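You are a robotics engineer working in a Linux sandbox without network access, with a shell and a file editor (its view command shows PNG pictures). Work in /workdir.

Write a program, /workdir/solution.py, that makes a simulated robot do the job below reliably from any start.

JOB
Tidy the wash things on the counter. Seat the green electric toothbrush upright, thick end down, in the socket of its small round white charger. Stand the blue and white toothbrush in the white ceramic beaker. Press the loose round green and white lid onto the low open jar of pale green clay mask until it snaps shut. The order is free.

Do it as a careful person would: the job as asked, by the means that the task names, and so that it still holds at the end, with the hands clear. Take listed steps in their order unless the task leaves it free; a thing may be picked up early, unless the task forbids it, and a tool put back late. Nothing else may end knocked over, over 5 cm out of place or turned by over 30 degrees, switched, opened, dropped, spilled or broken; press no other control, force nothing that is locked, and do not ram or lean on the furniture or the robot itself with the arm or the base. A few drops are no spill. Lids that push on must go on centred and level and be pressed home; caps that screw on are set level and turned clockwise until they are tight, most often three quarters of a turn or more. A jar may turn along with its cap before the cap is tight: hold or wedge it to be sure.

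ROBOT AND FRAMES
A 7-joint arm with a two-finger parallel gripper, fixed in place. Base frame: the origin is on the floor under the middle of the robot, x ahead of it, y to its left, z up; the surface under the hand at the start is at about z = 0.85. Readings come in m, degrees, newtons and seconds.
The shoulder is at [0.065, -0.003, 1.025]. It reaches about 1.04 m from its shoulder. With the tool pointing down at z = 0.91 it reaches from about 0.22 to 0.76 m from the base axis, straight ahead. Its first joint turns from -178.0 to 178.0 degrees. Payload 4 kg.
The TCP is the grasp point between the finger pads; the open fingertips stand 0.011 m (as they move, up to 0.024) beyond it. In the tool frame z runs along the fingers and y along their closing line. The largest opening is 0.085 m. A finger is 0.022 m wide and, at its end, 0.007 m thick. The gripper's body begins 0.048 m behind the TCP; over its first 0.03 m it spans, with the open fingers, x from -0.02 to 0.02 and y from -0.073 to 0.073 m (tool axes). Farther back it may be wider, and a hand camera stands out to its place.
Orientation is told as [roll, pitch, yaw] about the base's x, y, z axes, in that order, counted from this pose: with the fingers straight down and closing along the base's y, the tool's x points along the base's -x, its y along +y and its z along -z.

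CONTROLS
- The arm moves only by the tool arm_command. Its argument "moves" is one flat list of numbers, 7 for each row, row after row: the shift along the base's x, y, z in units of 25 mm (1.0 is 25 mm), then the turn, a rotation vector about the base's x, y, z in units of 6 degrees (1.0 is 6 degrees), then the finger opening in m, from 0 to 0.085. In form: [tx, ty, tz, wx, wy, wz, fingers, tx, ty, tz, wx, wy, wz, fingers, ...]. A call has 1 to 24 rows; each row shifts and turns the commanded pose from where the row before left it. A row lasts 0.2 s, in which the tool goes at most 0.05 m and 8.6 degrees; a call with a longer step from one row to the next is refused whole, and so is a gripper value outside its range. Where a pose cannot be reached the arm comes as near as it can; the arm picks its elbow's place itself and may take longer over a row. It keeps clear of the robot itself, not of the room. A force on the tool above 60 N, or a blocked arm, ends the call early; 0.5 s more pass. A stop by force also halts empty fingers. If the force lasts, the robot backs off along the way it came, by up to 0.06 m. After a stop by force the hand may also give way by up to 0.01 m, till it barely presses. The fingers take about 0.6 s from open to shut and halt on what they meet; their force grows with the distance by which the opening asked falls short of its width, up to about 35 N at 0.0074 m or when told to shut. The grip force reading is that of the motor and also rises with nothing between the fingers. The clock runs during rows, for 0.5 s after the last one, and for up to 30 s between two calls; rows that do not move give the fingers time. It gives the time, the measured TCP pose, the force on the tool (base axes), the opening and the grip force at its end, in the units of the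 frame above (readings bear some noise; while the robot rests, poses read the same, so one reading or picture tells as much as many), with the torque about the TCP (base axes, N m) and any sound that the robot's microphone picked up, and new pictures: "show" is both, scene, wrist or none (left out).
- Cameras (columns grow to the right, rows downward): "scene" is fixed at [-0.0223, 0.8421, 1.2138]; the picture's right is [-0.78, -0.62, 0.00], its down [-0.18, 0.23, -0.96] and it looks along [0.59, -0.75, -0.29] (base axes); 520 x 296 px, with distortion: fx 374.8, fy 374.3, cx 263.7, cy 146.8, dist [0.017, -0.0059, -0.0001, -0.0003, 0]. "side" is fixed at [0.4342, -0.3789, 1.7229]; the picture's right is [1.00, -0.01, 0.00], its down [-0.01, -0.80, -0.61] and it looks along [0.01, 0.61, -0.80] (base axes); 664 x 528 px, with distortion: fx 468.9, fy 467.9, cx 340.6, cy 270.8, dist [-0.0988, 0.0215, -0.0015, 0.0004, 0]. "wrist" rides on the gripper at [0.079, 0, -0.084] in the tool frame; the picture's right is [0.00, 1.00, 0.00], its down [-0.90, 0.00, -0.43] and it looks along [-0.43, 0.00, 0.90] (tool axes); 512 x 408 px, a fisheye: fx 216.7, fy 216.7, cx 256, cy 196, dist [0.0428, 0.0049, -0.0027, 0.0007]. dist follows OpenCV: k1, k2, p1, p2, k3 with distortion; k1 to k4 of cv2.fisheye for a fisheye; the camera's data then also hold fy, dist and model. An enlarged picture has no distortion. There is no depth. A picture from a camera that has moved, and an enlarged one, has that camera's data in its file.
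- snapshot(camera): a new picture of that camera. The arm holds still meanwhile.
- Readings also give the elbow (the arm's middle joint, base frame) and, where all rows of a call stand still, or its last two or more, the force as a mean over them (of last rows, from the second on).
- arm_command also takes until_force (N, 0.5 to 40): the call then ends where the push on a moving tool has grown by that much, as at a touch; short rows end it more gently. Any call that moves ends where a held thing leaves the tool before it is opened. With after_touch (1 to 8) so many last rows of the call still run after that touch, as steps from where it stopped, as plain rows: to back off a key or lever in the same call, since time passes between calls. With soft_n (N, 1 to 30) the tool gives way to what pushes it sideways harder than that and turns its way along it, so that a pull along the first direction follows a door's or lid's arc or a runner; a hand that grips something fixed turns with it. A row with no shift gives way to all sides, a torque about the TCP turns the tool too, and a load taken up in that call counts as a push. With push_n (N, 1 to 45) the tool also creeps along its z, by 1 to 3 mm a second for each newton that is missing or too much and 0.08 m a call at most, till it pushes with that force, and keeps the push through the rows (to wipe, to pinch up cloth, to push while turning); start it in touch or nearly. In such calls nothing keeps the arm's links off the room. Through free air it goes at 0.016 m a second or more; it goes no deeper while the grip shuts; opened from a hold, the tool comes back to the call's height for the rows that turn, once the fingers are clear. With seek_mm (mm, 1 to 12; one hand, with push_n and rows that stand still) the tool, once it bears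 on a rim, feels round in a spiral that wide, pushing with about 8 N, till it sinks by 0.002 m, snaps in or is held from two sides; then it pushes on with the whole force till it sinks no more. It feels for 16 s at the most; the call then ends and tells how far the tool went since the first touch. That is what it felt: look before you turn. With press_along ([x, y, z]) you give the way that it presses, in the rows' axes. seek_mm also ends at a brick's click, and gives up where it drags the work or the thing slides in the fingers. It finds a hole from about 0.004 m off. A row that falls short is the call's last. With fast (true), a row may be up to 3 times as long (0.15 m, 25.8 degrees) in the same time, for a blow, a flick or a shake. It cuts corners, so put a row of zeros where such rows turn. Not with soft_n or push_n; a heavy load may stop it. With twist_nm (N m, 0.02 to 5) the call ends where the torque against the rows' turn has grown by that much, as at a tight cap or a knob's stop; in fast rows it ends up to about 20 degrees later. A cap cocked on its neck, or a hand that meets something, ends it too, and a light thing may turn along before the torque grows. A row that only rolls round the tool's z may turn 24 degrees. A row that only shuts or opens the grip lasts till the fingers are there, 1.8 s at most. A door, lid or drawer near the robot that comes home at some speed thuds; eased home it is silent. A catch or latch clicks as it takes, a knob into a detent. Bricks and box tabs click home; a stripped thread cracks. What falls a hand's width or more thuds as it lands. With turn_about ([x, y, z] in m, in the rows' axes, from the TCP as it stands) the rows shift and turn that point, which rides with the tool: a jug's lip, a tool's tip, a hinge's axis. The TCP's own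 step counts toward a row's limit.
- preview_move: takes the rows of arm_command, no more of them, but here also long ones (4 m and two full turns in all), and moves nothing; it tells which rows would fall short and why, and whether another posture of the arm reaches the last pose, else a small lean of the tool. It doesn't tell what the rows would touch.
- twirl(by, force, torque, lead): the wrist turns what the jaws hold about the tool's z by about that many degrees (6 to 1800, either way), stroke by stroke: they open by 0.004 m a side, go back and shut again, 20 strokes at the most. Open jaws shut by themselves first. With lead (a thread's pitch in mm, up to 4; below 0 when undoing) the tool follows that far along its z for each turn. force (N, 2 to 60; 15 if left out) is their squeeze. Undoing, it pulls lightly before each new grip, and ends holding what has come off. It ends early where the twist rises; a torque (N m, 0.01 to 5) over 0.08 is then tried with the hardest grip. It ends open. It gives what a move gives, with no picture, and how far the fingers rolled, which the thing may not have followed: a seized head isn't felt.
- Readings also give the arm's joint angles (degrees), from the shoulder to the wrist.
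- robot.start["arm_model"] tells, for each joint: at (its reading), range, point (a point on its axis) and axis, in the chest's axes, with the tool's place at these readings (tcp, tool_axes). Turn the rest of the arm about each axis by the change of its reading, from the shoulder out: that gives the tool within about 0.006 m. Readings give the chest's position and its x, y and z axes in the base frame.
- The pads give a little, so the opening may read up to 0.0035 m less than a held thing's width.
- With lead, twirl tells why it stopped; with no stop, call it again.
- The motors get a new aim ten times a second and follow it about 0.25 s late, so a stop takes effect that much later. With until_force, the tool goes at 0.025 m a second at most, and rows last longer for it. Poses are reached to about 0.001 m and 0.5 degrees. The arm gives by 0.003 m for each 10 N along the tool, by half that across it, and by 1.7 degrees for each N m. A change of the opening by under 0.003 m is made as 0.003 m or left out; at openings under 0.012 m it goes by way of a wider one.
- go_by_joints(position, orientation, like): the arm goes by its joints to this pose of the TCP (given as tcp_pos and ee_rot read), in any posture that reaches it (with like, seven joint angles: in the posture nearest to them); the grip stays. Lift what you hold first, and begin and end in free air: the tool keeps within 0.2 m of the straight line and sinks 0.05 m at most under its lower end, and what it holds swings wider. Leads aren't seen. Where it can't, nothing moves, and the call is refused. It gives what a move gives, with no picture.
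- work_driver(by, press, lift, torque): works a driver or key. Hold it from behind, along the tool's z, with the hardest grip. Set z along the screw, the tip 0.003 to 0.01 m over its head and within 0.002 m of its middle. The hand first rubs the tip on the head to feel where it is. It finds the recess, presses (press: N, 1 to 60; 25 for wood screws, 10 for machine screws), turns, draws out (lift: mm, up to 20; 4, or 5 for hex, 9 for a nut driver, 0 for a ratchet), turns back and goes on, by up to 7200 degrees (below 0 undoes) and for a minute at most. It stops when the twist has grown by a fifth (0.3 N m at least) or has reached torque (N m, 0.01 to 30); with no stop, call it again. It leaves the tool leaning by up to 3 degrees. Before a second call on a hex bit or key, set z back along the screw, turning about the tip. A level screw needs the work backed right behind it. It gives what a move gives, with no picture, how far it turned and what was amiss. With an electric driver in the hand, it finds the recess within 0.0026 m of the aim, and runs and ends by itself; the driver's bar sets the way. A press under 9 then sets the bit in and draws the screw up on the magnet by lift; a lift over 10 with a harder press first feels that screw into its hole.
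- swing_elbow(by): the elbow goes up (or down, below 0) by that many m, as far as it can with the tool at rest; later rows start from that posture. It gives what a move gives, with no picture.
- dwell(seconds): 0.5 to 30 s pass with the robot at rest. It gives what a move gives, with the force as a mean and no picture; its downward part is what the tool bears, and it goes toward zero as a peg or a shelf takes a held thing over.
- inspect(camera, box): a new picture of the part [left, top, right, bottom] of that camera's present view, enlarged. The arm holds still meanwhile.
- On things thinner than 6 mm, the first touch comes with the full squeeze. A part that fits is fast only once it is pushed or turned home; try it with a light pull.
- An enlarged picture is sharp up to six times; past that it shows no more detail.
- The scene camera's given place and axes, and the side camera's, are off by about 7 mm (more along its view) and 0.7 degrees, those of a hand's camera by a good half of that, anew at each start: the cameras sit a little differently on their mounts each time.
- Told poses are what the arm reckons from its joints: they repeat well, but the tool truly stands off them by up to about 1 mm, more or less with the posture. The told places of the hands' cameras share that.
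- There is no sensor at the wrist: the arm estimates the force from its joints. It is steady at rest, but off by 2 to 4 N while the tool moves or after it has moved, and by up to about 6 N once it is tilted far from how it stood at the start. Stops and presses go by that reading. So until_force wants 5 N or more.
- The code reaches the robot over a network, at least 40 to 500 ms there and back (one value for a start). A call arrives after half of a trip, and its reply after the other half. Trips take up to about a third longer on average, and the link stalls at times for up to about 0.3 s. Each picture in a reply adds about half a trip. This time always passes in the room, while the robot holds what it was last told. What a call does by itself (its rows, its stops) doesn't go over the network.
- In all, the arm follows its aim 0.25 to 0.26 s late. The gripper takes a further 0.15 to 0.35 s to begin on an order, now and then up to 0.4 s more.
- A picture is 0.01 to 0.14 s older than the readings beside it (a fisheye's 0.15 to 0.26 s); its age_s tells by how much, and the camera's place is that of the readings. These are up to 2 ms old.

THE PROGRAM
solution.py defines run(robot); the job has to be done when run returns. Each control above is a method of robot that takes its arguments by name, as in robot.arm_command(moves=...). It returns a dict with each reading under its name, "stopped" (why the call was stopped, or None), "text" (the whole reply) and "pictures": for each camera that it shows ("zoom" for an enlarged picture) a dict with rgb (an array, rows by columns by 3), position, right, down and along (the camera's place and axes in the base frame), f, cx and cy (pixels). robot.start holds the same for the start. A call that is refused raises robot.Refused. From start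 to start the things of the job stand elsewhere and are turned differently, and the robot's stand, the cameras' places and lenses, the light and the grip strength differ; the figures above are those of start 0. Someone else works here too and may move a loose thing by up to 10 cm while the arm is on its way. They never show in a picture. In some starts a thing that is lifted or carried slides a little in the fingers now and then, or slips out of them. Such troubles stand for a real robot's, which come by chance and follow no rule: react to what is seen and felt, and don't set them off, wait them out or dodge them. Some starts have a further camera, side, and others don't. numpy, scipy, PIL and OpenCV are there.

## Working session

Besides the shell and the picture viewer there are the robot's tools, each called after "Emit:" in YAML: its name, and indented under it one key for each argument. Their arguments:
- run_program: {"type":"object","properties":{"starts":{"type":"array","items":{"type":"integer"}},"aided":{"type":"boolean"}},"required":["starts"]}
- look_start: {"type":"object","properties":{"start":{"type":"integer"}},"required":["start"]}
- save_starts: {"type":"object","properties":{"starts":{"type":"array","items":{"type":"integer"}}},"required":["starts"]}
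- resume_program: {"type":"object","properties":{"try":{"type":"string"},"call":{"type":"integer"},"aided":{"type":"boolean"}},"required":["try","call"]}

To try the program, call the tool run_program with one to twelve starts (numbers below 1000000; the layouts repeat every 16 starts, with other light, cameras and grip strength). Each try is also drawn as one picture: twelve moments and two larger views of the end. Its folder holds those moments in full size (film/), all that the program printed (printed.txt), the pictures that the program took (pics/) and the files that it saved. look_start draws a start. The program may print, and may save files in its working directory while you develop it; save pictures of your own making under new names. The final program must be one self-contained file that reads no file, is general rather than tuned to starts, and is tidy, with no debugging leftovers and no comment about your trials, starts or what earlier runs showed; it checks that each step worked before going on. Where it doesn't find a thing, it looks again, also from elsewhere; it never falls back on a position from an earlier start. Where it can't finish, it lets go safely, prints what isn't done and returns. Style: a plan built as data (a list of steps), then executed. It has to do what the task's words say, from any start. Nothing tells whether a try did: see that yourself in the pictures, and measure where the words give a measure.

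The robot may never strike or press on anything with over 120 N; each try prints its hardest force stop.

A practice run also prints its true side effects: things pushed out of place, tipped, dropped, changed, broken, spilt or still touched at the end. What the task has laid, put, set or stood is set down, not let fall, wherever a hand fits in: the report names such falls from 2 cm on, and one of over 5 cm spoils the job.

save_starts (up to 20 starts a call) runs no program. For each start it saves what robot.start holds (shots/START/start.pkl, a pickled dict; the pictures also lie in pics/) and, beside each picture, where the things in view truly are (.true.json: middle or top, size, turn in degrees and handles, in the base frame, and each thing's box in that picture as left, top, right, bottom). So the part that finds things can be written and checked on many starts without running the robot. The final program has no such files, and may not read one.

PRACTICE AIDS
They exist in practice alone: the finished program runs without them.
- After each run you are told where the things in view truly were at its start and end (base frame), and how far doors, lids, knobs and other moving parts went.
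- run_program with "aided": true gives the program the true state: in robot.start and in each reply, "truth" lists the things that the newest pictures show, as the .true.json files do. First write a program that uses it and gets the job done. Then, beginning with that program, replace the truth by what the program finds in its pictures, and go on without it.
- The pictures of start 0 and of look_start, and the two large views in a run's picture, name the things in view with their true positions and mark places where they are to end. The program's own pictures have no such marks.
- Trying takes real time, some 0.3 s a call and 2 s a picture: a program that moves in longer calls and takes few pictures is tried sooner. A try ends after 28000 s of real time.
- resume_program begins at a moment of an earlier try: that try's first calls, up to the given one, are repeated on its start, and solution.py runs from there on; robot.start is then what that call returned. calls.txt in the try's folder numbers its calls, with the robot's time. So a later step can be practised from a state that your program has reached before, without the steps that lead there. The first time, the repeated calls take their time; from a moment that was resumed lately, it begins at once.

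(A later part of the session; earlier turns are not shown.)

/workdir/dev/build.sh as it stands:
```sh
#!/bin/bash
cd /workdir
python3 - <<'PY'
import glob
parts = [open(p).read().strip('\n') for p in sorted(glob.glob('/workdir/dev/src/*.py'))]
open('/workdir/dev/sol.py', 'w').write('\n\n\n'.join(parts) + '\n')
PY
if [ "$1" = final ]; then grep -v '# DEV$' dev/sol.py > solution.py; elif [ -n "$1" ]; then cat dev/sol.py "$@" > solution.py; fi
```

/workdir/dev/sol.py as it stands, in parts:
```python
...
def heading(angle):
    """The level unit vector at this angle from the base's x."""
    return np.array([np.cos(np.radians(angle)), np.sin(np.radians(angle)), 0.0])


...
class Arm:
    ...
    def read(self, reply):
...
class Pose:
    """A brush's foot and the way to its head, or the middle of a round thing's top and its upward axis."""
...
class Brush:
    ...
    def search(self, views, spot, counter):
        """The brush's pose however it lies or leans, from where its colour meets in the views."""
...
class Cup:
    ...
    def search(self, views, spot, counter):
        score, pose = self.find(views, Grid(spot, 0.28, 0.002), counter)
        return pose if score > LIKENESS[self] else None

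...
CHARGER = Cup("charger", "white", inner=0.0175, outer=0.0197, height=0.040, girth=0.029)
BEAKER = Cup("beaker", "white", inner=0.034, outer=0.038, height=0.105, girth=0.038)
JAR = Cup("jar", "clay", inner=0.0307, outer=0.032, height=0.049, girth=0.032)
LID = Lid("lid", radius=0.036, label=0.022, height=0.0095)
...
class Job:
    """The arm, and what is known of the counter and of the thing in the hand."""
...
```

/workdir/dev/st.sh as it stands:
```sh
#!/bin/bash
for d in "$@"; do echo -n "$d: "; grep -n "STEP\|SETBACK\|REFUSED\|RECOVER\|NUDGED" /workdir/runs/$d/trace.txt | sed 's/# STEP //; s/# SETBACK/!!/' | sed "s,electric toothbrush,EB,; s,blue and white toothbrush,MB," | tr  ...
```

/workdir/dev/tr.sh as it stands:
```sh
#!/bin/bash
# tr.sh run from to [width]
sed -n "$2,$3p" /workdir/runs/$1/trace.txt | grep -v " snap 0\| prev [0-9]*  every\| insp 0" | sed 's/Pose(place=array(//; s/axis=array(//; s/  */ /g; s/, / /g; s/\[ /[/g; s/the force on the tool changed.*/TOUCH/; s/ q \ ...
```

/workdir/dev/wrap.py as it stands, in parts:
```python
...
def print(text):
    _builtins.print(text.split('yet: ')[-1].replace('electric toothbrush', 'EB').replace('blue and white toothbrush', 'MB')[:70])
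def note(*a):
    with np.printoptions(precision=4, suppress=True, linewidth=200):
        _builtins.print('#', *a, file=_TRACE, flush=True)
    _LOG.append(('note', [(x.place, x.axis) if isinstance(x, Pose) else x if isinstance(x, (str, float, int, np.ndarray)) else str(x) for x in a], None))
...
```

```bash
cd /workdir/dev; sed -n 72,93p ../runs/016_start67/trace.txt | grep -v " snap 0\| insp 0" | cut -c1-330; echo; ./tr.sh 016_start75 231 246 200; echo; ./tr.sh 016_start61 205 290 170 | grep -v "^# fit\|^# rim\|^# rated\|^# travel"
```

```text
# STEP carry_to_charger
# rated 1 [(0.0, 0.001, ())]
66 arm_ 4  t: 62.4 [0.2902 0.3233 0.9331] [-0.5 45.1 141.6] F [-3.4 -2.0 -4.9] w 0.0248 g 25.1 q [83.8 34.3 1.5 100.3 38.4 75.7 -140.7]
   TRUE electric toothbrush [0.312, 0.307, 0.916] -128.0 80
67 prev 20  every row is in reach
# travel () arch 0.07 [0 0 0 0 0 0 0 0 0 0 0 0 0 0 0 0 0 0]
69 arm_ 18  t: 66.9 [0.6057 0.5939 1.1207] [0.5 -35.4 65.5] F [0.1 -2.0 -3.4] w 0.0245 g 24.6 q [41.9 54.7 -1.1 15.9 -13.1 76.8 -157.4]
   TRUE electric toothbrush [0.611, 0.606, 1.09] 160.0 2
# rim charger 0.69
# measured charger Pose(place=array([0.6231, 0.6341, 0.8906]), axis=array([0., 0., 1.]), fit=0.0)
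# STEP seat_in_charger
# fit [ 0.113   3.2425 -1.0784 -3.2551  0.5336 -0.3657] quality 0.88 of 200
# held electric toothbrush Pose(place=array([0.0695, 0.0027, 0.13  ]), axis=array([-0.5296, -0.0121, -0.8482]), fit=0.0) middle [0.6092 0.6053 1.0883] [-0.0069 -0.0623  0.998 ]
79 arm_ 7  t: 69.5 [0.6114 0.6084 1.096] [-0.3 -34.1 65.9] F [0.2 -2.3 -3.4] w 0.0245 g 24.8 q [43.2 62.6 2.2 2.0 -14.4 83.4 -159.4] out of reach approached as far as the arm can: row 4 (row 4: joint 4 at its end (1 is at the shoulder); short by 0.015 m and 1.0 degrees)
   TRUE electric toothbrush [0.617, 0.62, 1.065] 160.0 1
# SETBACK the arm did not get where it was sent
81 arm_ 1  t: 70.3 [0.6115 0.6084 1.0957] [-0.3 -34.0 65.9] F [0.3 -2.3 -3.5] w 0.0245 g 25.0 q [43.2 62.6 2.1 2.1 -14.4 83.4 -159.4]
# rated 88 [(0.0, 0.008, ()), (0.0, 0.008, ()), (0.0, 0.008, ())]

# STEP stand_in_beaker
# fit [-0.3492 0.5197 -0.1794 -0.0865 0.1105 0.1517] quality 0.98 of 242
# held blue and white toothbrush [0.1104 -0.0007 0.0881]) [-0.8717 0.0154 -0.4898]) fit=0.0) middle [0.6991 0.0132 1.0837] [0.0575 0.1203 0.9911]
209 7 t: 171.9 [0.7209 0.0527 1.1206] [2.0 -52.4 61.2] F [-0.6 -1.4 1.0] w 0.0075
 TRUE toothbrush [0.725 0.063 1.075] 60.0 79
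210 24 {'until_force': 10} t: 177.6 [0.7211 0.0527 0.9967] [1.9 -52.5 61.2] F [0.6 -0.6 3.4] w 0.0075
 TRUE toothbrush [0.726 0.063 0.951] 60.0 79
211 2 t: 179.2 [0.7212 0.0523 0.9957] [1.9 -52.5 61.2] F [0.8 -1.4 0.5] w 0.0324
 TRUE toothbrush [0.724 0.059 0.941] 62.0 59
# STEP draw_back
213 8 t: 181.4 [0.6964 0.0028 1.0383] [1.9 -52.5 61.2] F [-0.2 -1.6 0.2] w 0.0324
214 6 t: 183.3 [0.6858 -0.0182 1.1169] [1.7 -52.5 61.3] F [-0.7 -1.3 1.6] w 0.0852
# STEP check_beaker

# STEP carry_to_jar
183 22 t: 165.3 [0.4101 -0.4855 0.9454] [0.3 0.0 -9.3] F [-0.8 -0.1 -0.1] w 0.0713
 TRUE lid [0.411 -0.486 0.931] -45.0 0
 TRUE lid [0.411 -0.485 0.931] -45.0 0
# measured jar [0.3435 -0.4747 0.8998]) [0. 0. 1.]) fit=0.0)
# STEP set_lid_on
# held lid [-0.0006 0.0006 0.0099]) [0.0094 0.0059 -0.9999]) fit=0.0) middle [0.4108 -0.485 0.9307] [-0.0092 0.0021 1. ]
193 8 t: 168.6 [0.3432 -0.4746 0.9334] [0.3 0.5 -9.2] F [0.5 0.7 -1.6] w 0.0713
 TRUE lid [0.344 -0.475 0.919] -45.0 0
# held lid [-0.0002 0.0002 0.01 ]) [0.009  0.0052 -0.9999]) fit=0.0) middle [0.3434 -0.4744 0.9187] [-0.0003 -0. 1. ]
198 4 t: 170.6 [0.3436 -0.4756 0.922] [0.3 0.5 -9.2] F [0.8 0.2 -1.3] w 0.0713
 TRUE lid [0.345 -0.476 0.908] -45.0 0
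199 14 {'until_force': 10} t: 172.9 [0.3435 -0.4757 0.9178] [0.3 0.5 -9.2] F [0.3 -0.2 0.0] w 0.0713 stopped in row 8: TOUCH
 TRUE lid [0.345 -0.476 0.904] -45.0 0
# held lid [-0.0003 0.0007 0.01 ]) [0.0013 0.006  -1. ]) fit=0.0) middle [0.3438 -0.475 0.903 ] [0.0074 -0.0004 1. ]
# lid on at [0.3438 -0.475  0.9078]) [0.0074 -0.0004 1. ]) fit=0.0) [0.3435 -0.4747 0.9038]
205 5 t: 175.1 [0.343 -0.4755 0.9474] [0.3 0.5 -9.2] F [1.2 0.1 -1.0] w 0.0713
 TRUE lid [0.344 -0.475 0.933] -45.0 0
207 swin 0 {'by': 0.022957664654901455} t: 176.9 [0.3431 -0.4757 0.9474] [0.3 0.5 -9.2] F [1.3 -0.1 -0.3] w 0.0713
 TRUE lid [0.344 -0.476 0.934] -45.0 0
 TRUE lid [0.344 -0.476 0.933] -45.0 0
210 8 t: 179.5 [0.409 -0.4502 0.9444] [0.4 0.3 21.1] F [1.2 0.5 0.3] w 0.0713
 TRUE lid [0.41 -0.45 0.93] -15.0 0
 TRUE lid [0.41 -0.45 0.931] -15.0 0
# measured jar [0.3433 -0.4743 0.8998]) [0. 0. 1.]) fit=0.0)
# held lid [-0.0004 0.0007 0.0096]) [0.0012 0.008  -1. ]) fit=0.0) middle [0.4091 -0.4494 0.9301] [0.0034 0.0024 1. ]
219 8 t: 182.9 [0.3427 -0.4756 0.9342] [0.3 0.3 21.0] F [0.1 2.0 0.4] w 0.0713
 TRUE lid [0.344 -0.475 0.92] -15.0 0
# held lid [-0.0005 0.0004 0.0101]) [0.0014 0.0063 -1. ]) fit=0.0) middle [0.343 -0.475 0.9194] [0.0032 0.0024 1. ]
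224 4 t: 184.9 [0.343 -0.4745 0.9208] [0.6 -0.3 21.0] F [0.4 1.0 -0.3] w 0.0713
 TRUE lid [0.344 -0.474 0.907] -15.0 0
225 14 {'until_force': 10} t: 188.0 [0.3432 -0.4751 0.9134] [0.3 -0.2 21.0] F [0.9 0.5 0.1] w 0.0713 stopped in row 12: TOUCH
 TRUE lid [0.344 -0.475 0.899] -15.0 0
# held lid [-0.0003 0.0003 0.0096]) [0.  0.007 -1. ]) fit=0.0) middle [0.3434 -0.4747 0.899 ] [-0.0039 0.0004 1. ]
# lid on at [0.3433 -0.4747 0.9038]) [-0.0039 0.0004 1. ]) fit=0.0) [0.3433 -0.4743 0.9038]
231 2 t: 189.9 [0.3432 -0.4752 0.9134] [0.3 -0.2 21.0] F [0.9 0.2 -0.9] w 0.0853
232 6 t: 191.8 [0.3433 -0.4746 0.9486] [0.3 -0.2 21.0] F [0.6 0.0 -1.3] w 0.0853
# STEP check_lid
# lid on jar [0.3435 -0.4748 0.9039]) [-0.0019 0.0019 1. ]) fit=np.float64(0.9996088715158334)) [0.3433 -0.4743 0.9038]
# STEP press_lid
239 2 t: 194.2 [0.3433 -0.4746 0.9484] [0.3 -0.2 21.0] F [0.5 0.1 -1.3] w 0.0
240 4 t: 195.7 [0.3432 -0.4749 0.9327] [0.4 -0.2 21.0] F [0.6 0.0 -0.5] w 0.0
241 10 {'until_force': 10} t: 198.1 [0.343 -0.4752 0.9277] [0.4 -0.2 21.0] F [0.0 0.4 0.7] w 0.0 stopped in row 9: TOUCH
242 8 {'push_n': 20} t: 200.3 [0.3432 -0.4753 0.9271] [0.0 -0.3 21.1] F [-3.2 6.0 19.7] w 0.0
243 8 {'push_n': 32} t: 202.6 [0.343 -0.4754 0.926] [-0.4 -0.2 21.0] F [-4.9 7.4 30.9] w 0.0 heard: snap
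 TRUE clay mask jar [0.344 -0.476 0.875] -8.0 0
 TRUE lid [0.344 -0.476 0.898] -15.0 0
244 5 t: 204.2 [0.3432 -0.4752 0.9304] [0.4 0.1 21.0] F [-0.4 0.7 -1.4] w 0.0
245 5 t: 205.9 [0.3427 -0.475 0.9556] [0.3 0.1 21.0] F [-0.4 -0.4 -1.1] w 0.0
246 4 t: 207.4 [0.3433 -0.475 0.9753] [0.3 0.1 21.0] F [0.2 -0.2 -1.4] w 0.0853
# STEP check_lid
```

```bash
cd /workdir/runs; python3 - <<'EOF'
import glob, re
import numpy as np
rows = []
for d in sorted(glob.glob('009_*') + glob.glob('010_*') + glob.glob('013_*') + glob.glob('014_*') + glob.glob('016_*')):
    try: L = open(d + '/trace.txt').read().split('\n')
    except: continue
    out = []; g = None; eb = False
    for i, l in enumerate(L):
        m = re.search(r'axis=array\((\[[^]]*\])', l)
        if l.startswith('# measured'): eb = 'electric' in l or 'charger' in l
        if l.startswith('# grasped') and eb:
            a = eval(m.group(1)); out.append(f"| {np.degrees(np.arctan2(-a[0], -a[2])):.0f}:")
            g = float(re.search(r' g ([0-9.]+)', [x for x in L[:i] if ' arm_ ' in x][-1]).group(1))
        if l.startswith('# held electric'):
            a = eval(m.group(1)); out.append(f"{np.degrees(np.arctan2(-a[0], -a[2])):.0f}")
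        if l.startswith('# STEP carry_to_charger'): out.append('(' + L[i + 1].split()[2] + ')')
    rows.append((g, d[9:], int(d[9:]) % 16, ' '.join(out)))
for r in sorted(rows): print(*r)
EOF
```

```text
20.7 51 3 | 52: 52 (6) | 45: 45 (5) 45 45
20.8 10 10 | 45: 43 (4) | 60: | 60: 59 (7) 61 61
21.6 50 2 | 45: 33 (8) 32 32
21.8 7 7 | 45: 45 (8) 45 45
22.9 55 7 | 45: 45 (8) 45 45
23.7 48 0 | 45: 44 (6) 43 43
24.1 62 14 | 45: 45 (8) 45 45
25.0 67 3 | 45: 36 (1) 32 | 45: 45 (4) 45 44
25.1 63 15 | 45: 45 (7) 41 40
25.3 4 4 | 45: 41 (5) | 60: 60 (8) 61 61
25.8 11 11 | 45: 45 (8) 45 45
25.9 41 9 | 45: 42 (5) 41 41
25.9 47 15 | 45: 45 (7) 45 45
26.2 43 11 | 45: 45 (8) 45 45
26.7 9 9 | 45: 45 (5) | 45: 45 (6) | -120: | -105: | 60: 60 (7) 60 59
27.6 32 0 | 45: 45 (6) 46 46
28.7 75 11 | 45: 45 (8) 46 45
29.0 6 6 | 45: 45 (5) 46 45
30.0 59 11 | 52: 52 (9) 53 52
30.6 15 15 | 45: 45 (7) | 90: | 45: 45 (7) 41 40
30.6 2 2 | 45: 45 (10) 45 45
31.4 69 5 | 45: 45 (6) 45 45
31.8 37 5 | 45: 44 (6) 41 41
32.2 56 8 | 45: 45 (6) 45 45
32.9 58 10 | 45: 45 (5) | 45: 45 (5) 40 39
33.7 13 13 | 45: 45 (6) 40 40
33.7 38 6 | 45: 45 (5) 45 45
33.8 35 3 | 45: | 45: 45 (5) 46 46
34.1 34 2 | 45: 45 (10) 42 41
34.2 3 3 | 45: 45 (5) 42 42
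34.7 0 0 | 45: 45 (6) 45 45
35.4 53 5 | 45: 44 (6) 45 46
35.8 49 1 | 45: 45 (6) 45 45
36.2 40 8 | 45: 45 (6) 46 47
36.7 60 12 | 45: 45 (6) 45 45
37.7 14 14 | 45: 45 (8) 45 45
37.8 52 4 | 45: 44 (6) 45 45
38.4 61 13 | 45: 45 (6) 46 46
39.1 39 7 | 45: 45 (8) 46 46
39.4 12 12 | 45: 45 (6) 45 45
39.5 57 9 | 45: 45 (5) 45 45
39.9 8 8 | 45: 45 (6) | 45: 45 (6) 43 43
40.4 66 2 | 45: 45 (10) 46 45
42.4 33 1 | 45: 45 (6) 45 45
42.9 54 6 | 45: 45 (5) 45 45 | 45: 45 (6) 45 45
43.1 36 4 | 45: 45 (6) 45 45
43.7 1 1 | 45: 45 (6) | 45: 45 (6) 46 45
```

```bash
cd /workdir/dev; cat > inj_move.py <<'EOF'


_survey = Job.survey
_done = []
def _survey_then_shift(self, tour):
    _survey(self, tour)
    if not _done:
        _done.append(1)
        rng = np.random.default_rng(int(abs(self.poses[JAR].place[0]) * 1e5))
        for thing in (CHARGER, BEAKER, JAR, LID):
            shift = heading(self.inward + rng.choice([90, -90]) + rng.uniform(-30, 30)) * rng.uniform(0.03, 0.09)
            shift -= heading(self.inward) * 0.01
            self.poses[thing] = Pose(self.poses[thing].place + shift, self.poses[thing].axis)
            note("INJECT", thing.name, shift)
Job.survey = _survey_then_shift
EOF
./build.sh dev/wrap.py dev/inj_move.py
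```

```text
(no output)
```

Emit:
run_program:
  starts: [60,66,69,49]
  aided: true

```text
start 60: the program ran to its end; ended at 520 s after 425 calls; force stops 0; side effects: none; picture: runs/017_start60/film.png
truly, at the start (base frame, m): electric toothbrush middle [0.351, 0.244, 0.864], turned -140.0 degrees; charging cup top [0.724, 0.499, 0.863], turned 130.0 degrees; toothbrush middle [0.468, 0.015, 0.858], turned -118.0 degrees; brush mug top [0.825, 0.302, 0.857], turned 175.0 degrees; clay mask jar middle [0.666, 0.056, 0.875], turned -146.0 degrees; toothbrush key middle [0.355, 0.239, 0.878], slid to -0.0 (shut 0.0, open 0.002); tumbler middle [0.589, 0.256, 0.903], turned 130.0 degrees; coaster middle [0.589, 0.256, 0.852], turned 130.0 degrees; tumbler middle [0.548, 0.352, 0.903], turned 130.0 degrees; coaster middle [0.548, 0.352, 0.852], turned 130.0 degrees; lid middle [0.812, 0.129, 0.938], turned -46.0 degrees; guest tray middle [0.763, 0.141, 0.861], turned 130.0 degrees; small conditioner bottle middle [0.812, 0.129, 0.899], turned -46.0 degrees; lid middle [0.844, 0.091, 0.938], turned -55.0 degrees; hair dryer middle [0.475, 0.514, 0.888], turned 130.0 degrees; hair dryer switch middle [0.517, 0.479, 0.904], slid to 0.0 (shut 0.0, open 0.016)
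truly, at the end (base frame, m): electric toothbrush middle [0.723, 0.498, 0.978], turned 17.0 degrees; charging cup top [0.724, 0.499, 0.863], turned 130.0 degrees; toothbrush middle [0.843, 0.318, 0.951], turned 42.0 degrees; brush mug top [0.825, 0.302, 0.857], turned 175.0 degrees; clay mask jar middle [0.666, 0.056, 0.875], turned -146.0 degrees; lid middle [0.666, 0.056, 0.898], turned -65.0 degrees; lid middle [0.812, 0.129, 0.938], turned -46.0 degrees; lid middle [0.844, 0.091, 0.938], turned -55.0 degrees; small conditioner bottle middle [0.812, 0.129, 0.899], turned -46.0 degrees; guest tray middle [0.763, 0.141, 0.861], turned 130.0 degrees; lid middle [0.839, -0.043, 0.932], turned -40.0 degrees; small shampoo bottle middle [0.844, 0.091, 0.899], turned -55.0 degrees; small shower gel bottle middle [0.839, -0.043, 0.893], turned -40.0 degrees; tumbler middle [0.589, 0.256, 0.903], turned 130.0 degrees; coaster middle [0.589, 0.256, 0.852], turned 130.0 degrees; nail brush middle [0.945, 0.032, 0.867], turned -155.0 degrees
truly, parts that move: toothbrush key slides from 0 (shut) to 2 (open) mm: -0 at the start, -0 to -0 on the way, -0 at the end; hair dryer switch slides from 0 (shut) to 16 (open) mm: 0 at the start, 0 to 0 on the way, 0 at the end; top right drawer slides from 0 (shut) to 420 (open) mm: 0 at the start, 0 to 0 on the way, 0 at the end
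the EB is not where it was.
the charger is not where it was.
the beaker is not where it was.
the lid is not where it was.
the jar is not where it was.
the lid does not lie squarely on the jar.
All done.

start 66: the program ran to its end; ended at 420 s after 330 calls; force stops 0; side effects: none; picture: runs/017_start66/film.png
truly, at the start (base frame, m): electric toothbrush middle [0.351, 0.012, 0.864], turned -174.0 degrees; charging cup top [0.803, 0.016, 0.863], turned 96.0 degrees; toothbrush middle [0.428, -0.329, 0.858], turned 32.0 degrees; brush mug top [0.79, -0.323, 0.857], turned 22.0 degrees; clay mask jar middle [0.36, -0.471, 0.875], turned -3.0 degrees; toothbrush key middle [0.352, 0.006, 0.878], slid to -0.0 (shut 0.0, open 0.002); tumbler middle [0.555, -0.111, 0.903], turned 96.0 degrees; tumbler middle [0.574, -0.008, 0.903], turned 96.0 degrees; coaster middle [0.555, -0.111, 0.852], turned 96.0 degrees; coaster middle [0.574, -0.008, 0.852], turned 96.0 degrees; hair dryer middle [0.604, 0.167, 0.888], turned 96.0 degrees; hair dryer switch middle [0.62, 0.115, 0.904], slid to 0.0 (shut 0.0, open 0.016); lid middle [0.67, -0.34, 0.938], turned -80.0 degrees; guest tray middle [0.636, -0.304, 0.861], turned 96.0 degrees; small conditioner bottle middle [0.67, -0.34, 0.899], turned -80.0 degrees; lid middle [0.675, -0.39, 0.938], turned -89.0 degrees
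truly, at the end (base frame, m): electric toothbrush middle [0.8, 0.015, 0.978], turned 155.0 degrees; charging cup top [0.803, 0.016, 0.863], turned 96.0 degrees; toothbrush middle [0.807, -0.34, 0.951], turned -43.0 degrees; brush mug top [0.79, -0.323, 0.857], turned 22.0 degrees; clay mask jar middle [0.36, -0.472, 0.875], turned -3.0 degrees; lid middle [0.36, -0.472, 0.898], turned -153.0 degrees; lid middle [0.596, -0.499, 0.932], turned -74.0 degrees; small shower gel bottle middle [0.596, -0.499, 0.893], turned -74.0 degrees; lid middle [0.675, -0.39, 0.938], turned -89.0 degrees; lid middle [0.67, -0.34, 0.938], turned -80.0 degrees; small shampoo bottle middle [0.675, -0.39, 0.899], turned -89.0 degrees; small conditioner bottle middle [0.67, -0.34, 0.899], turned -80.0 degrees; guest tray middle [0.636, -0.304, 0.861], turned 96.0 degrees; nail brush middle [0.726, -0.495, 0.867], turned 171.0 degrees; tumbler middle [0.555, -0.111, 0.903], turned 96.0 degrees; coaster middle [0.555, -0.111, 0.852], turned 96.0 degrees
truly, parts that move: toothbrush key slides from 0 (shut) to 2 (open) mm: -0 at the start, -0 to -0 on the way, -0 at the end; hair dryer switch slides from 0 (shut) to 16 (open) mm: 0 at the start, 0 to 0 on the way, 0 at the end; top left drawer slides from 0 (shut) to 420 (open) mm: 0 at the start, 0 to 0 on the way, 0 at the end; left cupboard door turns from 0 (shut) to 100 (open) degrees: 0 at the start, 0 to 0 on the way, 0 at the end; top right drawer slides from 0 (shut) to 420 (open) mm: 0 at the start, 0 to 0 on the way, 0 at the end
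the charger is not where it was.
the beaker is not where it was.
the lid is not where it was.
the jar is not where it was.
All done.

start 69: the program ran to its end; ended at 405 s after 338 calls; force stops 0; side effects: none; picture: runs/017_start69/film.png
truly, at the start (base frame, m): electric toothbrush middle [0.06, 0.369, 0.864], turned -90.0 degrees; charging cup top [0.104, 0.819, 0.863], turned 180.0 degrees; toothbrush middle [0.281, 0.384, 0.858], turned 150.0 degrees; brush mug top [0.187, 0.688, 0.857], turned -5.0 degrees; clay mask jar middle [0.47, 0.344, 0.875], turned -68.0 degrees; toothbrush key middle [0.066, 0.369, 0.878], slid to -0.0 (shut 0.0, open 0.002); tumbler middle [0.204, 0.559, 0.903], turned 180.0 degrees; tumbler middle [0.104, 0.589, 0.903], turned 180.0 degrees; coaster middle [0.204, 0.559, 0.852], turned 180.0 degrees; coaster middle [0.104, 0.589, 0.852], turned 180.0 degrees; hair dryer middle [-0.067, 0.637, 0.888], turned 180.0 degrees; toothbrush beaker middle [0.187, 0.688, 0.903], turned -5.0 degrees; hair dryer switch middle [-0.014, 0.647, 0.904], slid to 0.0 (shut 0.0, open 0.016); guest tray middle [0.404, 0.618, 0.861], turned 180.0 degrees; lid middle [0.444, 0.648, 0.938], turned 4.0 degrees; small conditioner bottle middle [0.444, 0.648, 0.899], turned 4.0 degrees
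truly, at the end (base frame, m): electric toothbrush middle [0.104, 0.818, 0.978], turned -124.0 degrees; charging cup top [0.104, 0.819, 0.863], turned 180.0 degrees; toothbrush middle [0.171, 0.706, 0.951], turned 134.0 degrees; brush mug top [0.187, 0.688, 0.857], turned -5.0 degrees; clay mask jar middle [0.468, 0.344, 0.875], turned -68.0 degrees; lid middle [0.468, 0.344, 0.898], turned 113.0 degrees; lid middle [0.594, 0.558, 0.932], turned 10.0 degrees; small shower gel bottle middle [0.594, 0.558, 0.893], turned 10.0 degrees; lid middle [0.444, 0.648, 0.938], turned 4.0 degrees; lid middle [0.494, 0.648, 0.938], turned -5.0 degrees; guest tray middle [0.404, 0.618, 0.861], turned 180.0 degrees; small conditioner bottle middle [0.444, 0.648, 0.899], turned 4.0 degrees; small shampoo bottle middle [0.494, 0.648, 0.899], turned -5.0 degrees; tumbler middle [0.204, 0.559, 0.903], turned 180.0 degrees; coaster middle [0.204, 0.559, 0.852], turned 180.0 degrees; nail brush middle [0.604, 0.688, 0.867], turned -105.0 degrees
truly, parts that move: toothbrush key slides from 0 (shut) to 2 (open) mm: -0 at the start, -0 to -0 on the way, -0 at the end; hair dryer switch slides from 0 (shut) to 16 (open) mm: 0 at the start, 0 to 0 on the way, 0 at the end; latch bolt slides from 0 (shut) to 12 (open) mm: -0 at the start, -0 to -0 on the way, -0 at the end
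Looking from short of a viewpoint: the arm did not get where it was se
the charger is not where it was.
the beaker is not where it was.
the lid is not where it was.
the jar is not where it was.
All done.

start 49: the program ran to its end; ended at 480 s after 355 calls; force stops 0; side effects: none; picture: runs/017_start49/film.png
truly, at the start (base frame, m): electric toothbrush middle [0.341, 0.255, 0.864], turned -137.0 degrees; charging cup top [0.701, 0.53, 0.863], turned 133.0 degrees; toothbrush middle [0.476, 0.08, 0.858], turned 29.0 degrees; brush mug top [0.701, 0.399, 0.857], turned -130.0 degrees; clay mask jar middle [0.527, -0.053, 0.875], turned 0.0 degrees; toothbrush key middle [0.346, 0.25, 0.878], slid to -0.0 (shut 0.0, open 0.002); hair dryer middle [0.451, 0.531, 0.888], turned 133.0 degrees; hair dryer switch middle [0.495, 0.498, 0.904], slid to 0.0 (shut 0.0, open 0.016); tumbler middle [0.532, 0.373, 0.903], turned 133.0 degrees
truly, at the end (base frame, m): electric toothbrush middle [0.701, 0.528, 0.978], turned 19.0 degrees; charging cup top [0.701, 0.53, 0.863], turned 133.0 degrees; toothbrush middle [0.702, 0.422, 0.951], turned 90.0 degrees; brush mug top [0.701, 0.399, 0.857], turned -130.0 degrees; clay mask jar middle [0.528, -0.053, 0.875], turned 0.0 degrees; lid middle [0.528, -0.053, 0.898], turned -61.0 degrees; lid middle [0.845, -0.006, 0.932], turned -37.0 degrees; small shower gel bottle middle [0.845, -0.006, 0.893], turned -37.0 degrees; tumbler middle [0.579, 0.279, 0.903], turned 133.0 degrees; guest tray middle [0.759, 0.174, 0.861], turned 133.0 degrees; lid middle [0.808, 0.165, 0.938], turned -43.0 degrees; lid middle [0.842, 0.128, 0.938], turned -52.0 degrees; coaster middle [0.579, 0.279, 0.852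], turned 133.0 degrees; small conditioner bottle middle [0.808, 0.165, 0.899], turned -43.0 degrees; small shampoo bottle middle [0.842, 0.128, 0.899], turned -52.0 degrees; tumbler middle [0.532, 0.373, 0.903], turned 133.0 degrees
truly, parts that move: toothbrush key slides from 0 (shut) to 2 (open) mm: -0 at the start, -0 to -0 on the way, -0 at the end; hair dryer switch slides from 0 (shut) to 16 (open) mm: 0 at the start, 0 to 0 on the way, 0 at the end; top left drawer slides from 0 (shut) to 420 (open) mm: 0 at the start, 0 to 0 on the way, 0 at the end; top right drawer slides from 0 (shut) to 420 (open) mm: 0 at the start, 0 to 0 on the way, 0 at the end
the EB is not where it was.
the charger is not where it was.
the beaker is not where it was.
the lid is not where it was.
the jar is not where it was.
All done.
```

```bash
cd /workdir/dev; n=$(grep -n "does not lie squarely" ../runs/017_start60/trace.txt | cut -d: -f1); ./st.sh 017_start60 | sed 's/.*the jar is not/.../'; ./tr.sh 017_start60 $((n-36)) $((n+4)) 190 | grep -v "^# rated\|^# travel"; echo ...; ./tr.sh 017_start60 $((n+5)) $((n+80)) 190 | grep "search\|TRUE lid\|TRUE clay\|grasped\|travel (1\|travel (2\|travel (3\|heard" | head -12
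```

```text
... where it was;548:locate;600:pick_up;627:carry_to_jar;637:set_lid_on;662:check_lid;667:!! the lid does not lie squarely on the jar;671:locate;698:pick_up;724:carry_to_jar;737:set_lid_on;791:check_lid;796:press_lid;809:check_lid;

576 6 t: 419.9 [0.5964 0.0487 0.945] [0.5 -0.2 -175.0] F [-0.6 -0.4 -1.0] w 0.072
 TRUE lid [0.595 0.049 0.93] -65.0 1
# rim jar 0.96
# measured jar [0.6661 0.055  0.8997]) [0. 0. 1.]) fit=0.0)
# STEP set_lid_on
# fit [-0.4186 -0.2774 0.4553 -0.0245 0.0391 -0.0004] quality 1.0 of 185
# held lid [-0.0008 0.0005 0.0108]) [-0.0016 0.002  -1. ]) fit=0.0) middle [0.5956 0.048 0.9294] [0.0013 0.0069 1. ]
586 8 t: 423.1 [0.6666 0.0561 0.9344] [-0.2 0.0 -174.9] F [0.1 -0.6 -0.3] w 0.072
 TRUE lid [0.666 0.056 0.919] -65.0 0
 TRUE lid [0.666 0.056 0.92] -65.0 0
# fit [0.4782 0.1816 0.433 -0.0018 0.0309 0.0003] quality 1.0 of 185
# held lid [-0.0004 0.0003 0.0104]) [-0.001  0.0021 -1. ]) fit=0.0) middle [0.6663 0.0558 0.9192] [-0.0005 -0.0057 1. ]
591 4 t: 425.1 [0.667 0.055 0.9219] [0.3 0.1 -174.9] F [0.9 0.8 -1.0] w 0.072
 TRUE lid [0.666 0.055 0.907] -65.0 0
592 14 {'until_force': 10} t: 428.1 [0.667 0.0551 0.9147] [0.2 0.1 -174.9] F [-0.1 0.2 1.6] w 0.072 stopped in row 12: TOUCH
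 TRUE clay mask jar [0.666 0.056 0.875] -147.0 0
 TRUE lid [0.666 0.055 0.9] -65.0 0
# fit [0.2468 0.1069 -0.743 0.0284 0.0412 0.0001] quality 1.0 of 184
# held lid [-0.0001 0.0002 0.0111]) [-0.0001 0.0016 -1. ]) fit=0.0) middle [0.667 0.0548 0.8988] [-0.002 0.0017 1. ]
# lid on at [0.667  0.0548 0.9036]) [-0.002  0.0017 1. ]) fit=0.0) [0.6661 0.055 0.9037]
598 2 t: 430.0 [0.667 0.0552 0.9146] [0.2 0.1 -174.9] F [0.0 0.2 0.8] w 0.0852
 TRUE lid [0.667 0.051 0.902] -65.0 9
599 6 t: 431.9 [0.6669 0.0549 0.9498] [0.2 0.1 -174.9] F [0.8 -1.0 -1.2] w 0.0852
# STEP check_lid
# fit [1.0691 -4.3564 2.1426 -7.7483 -1.2969 -0.0062] quality 0.89 of 203
# lid on jar [0.6673 0.0499 0.9058]) [0.0256 -0.1531 0.9879]) fit=np.float64(0.8868444129993243)) [0.6661 0.055 0.9037]
# SETBACK the lid does not lie squarely on the jar
606 1 t: 433.2 [0.6669 0.055 0.9496] [0.2 0.1 -174.9] F [0.7 -1.0 -1.2] w 0.0852
607 6 t: 435.1 [0.6667 0.0552 1.0205] [0.2 0.1 -174.9] F [0.3 0.1 -1.6] w 0.0852
608 2 t: 436.1 [0.6667 0.0552 1.0203] [0.2 0.1 -174.9] F [0.3 0.0 -1.7] w 0.0852
# STEP locate
...
# search lid [0.6668 0.0503 0.9054]) [0.0192 -0.1465 0.989 ]) fit=np.float64(0.9941155754233655))
 TRUE clay mask jar [0.666 0.056 0.875] -146.0 0
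# grasped [-0.0001 0.0005 0.0079]) [0.0085 -0.0088 -0.9999]) fit=0.0)
 TRUE lid [0.667 0.051 0.936] -65.0 9
 TRUE lid [0.667 0.051 0.976] -65.0 9
 TRUE lid [0.661 0.126 0.93] -64.0 1
 TRUE lid [0.661 0.126 0.931] -64.0 1
 TRUE lid [0.666 0.055 0.919] -64.0 1
```

```bash
cd /workdir/dev; ./build.sh final; cd /workdir; python3 -B -c "import solution"; cp solution.py dev/final_v2.py; awk 'length > 120 {print FNR": "length}' solution.py; grep -n -i "note(\|DEV$\|truth\|open(\|pickle\|trial\|start [0-9]" solution.py; grep -n "#" solution.py | grep -v "^[0-9]*:# ---" | sed 's/.*# /# /' | cut -c1-110 | tr '\n' ' ' | cut -c1-2200; md5sum solution.py
```

```text
# coupling # last link # connector # hand camera # the arm's own sensor head # newtons; well over what the force reading does by itself in a move # Colours of a balanced picture, by log(red / green), log(blue / green) and the green level. # how well it matches the pictures # that tells it from other things # that it keeps in any light # (length, radius) along the coloured part # of its axis, when it lies on the counter # how unsure its radius is, from whichever side it is seen # how far its axis may stray between the pads # as seen in its mouth # its largest radius # least scores of find # Glass is all but invisible, so whatever has a broad pale foot counts as tall. # the drawback of a grip that serves only to lay a thing down in a better place # the least and the most that the fingers read when they have the thing # between fingertips and counter # how much lower the fingertips first feel for the counter # the drawback for each degree by which the closing line is off level # where the pads may close, best first # best first # more lengths, for makeshift grips # Viewpoints: depth behind the counter's edge, way to the left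 along it, height over it, gaze to the left, lea # Viewpoints round a spot, as seen from the base: way outward and way to the left. # clearance beyond which more is no better # where a path is tested # where things were last seen # where to search for those that went missing # the thing in the hand, # and its pose in the tool frame # in the beaker; steep enough that its foot does not slide # till it proves good 
1f324157069f366cf9f9b008a8dc398d  solution.py
```

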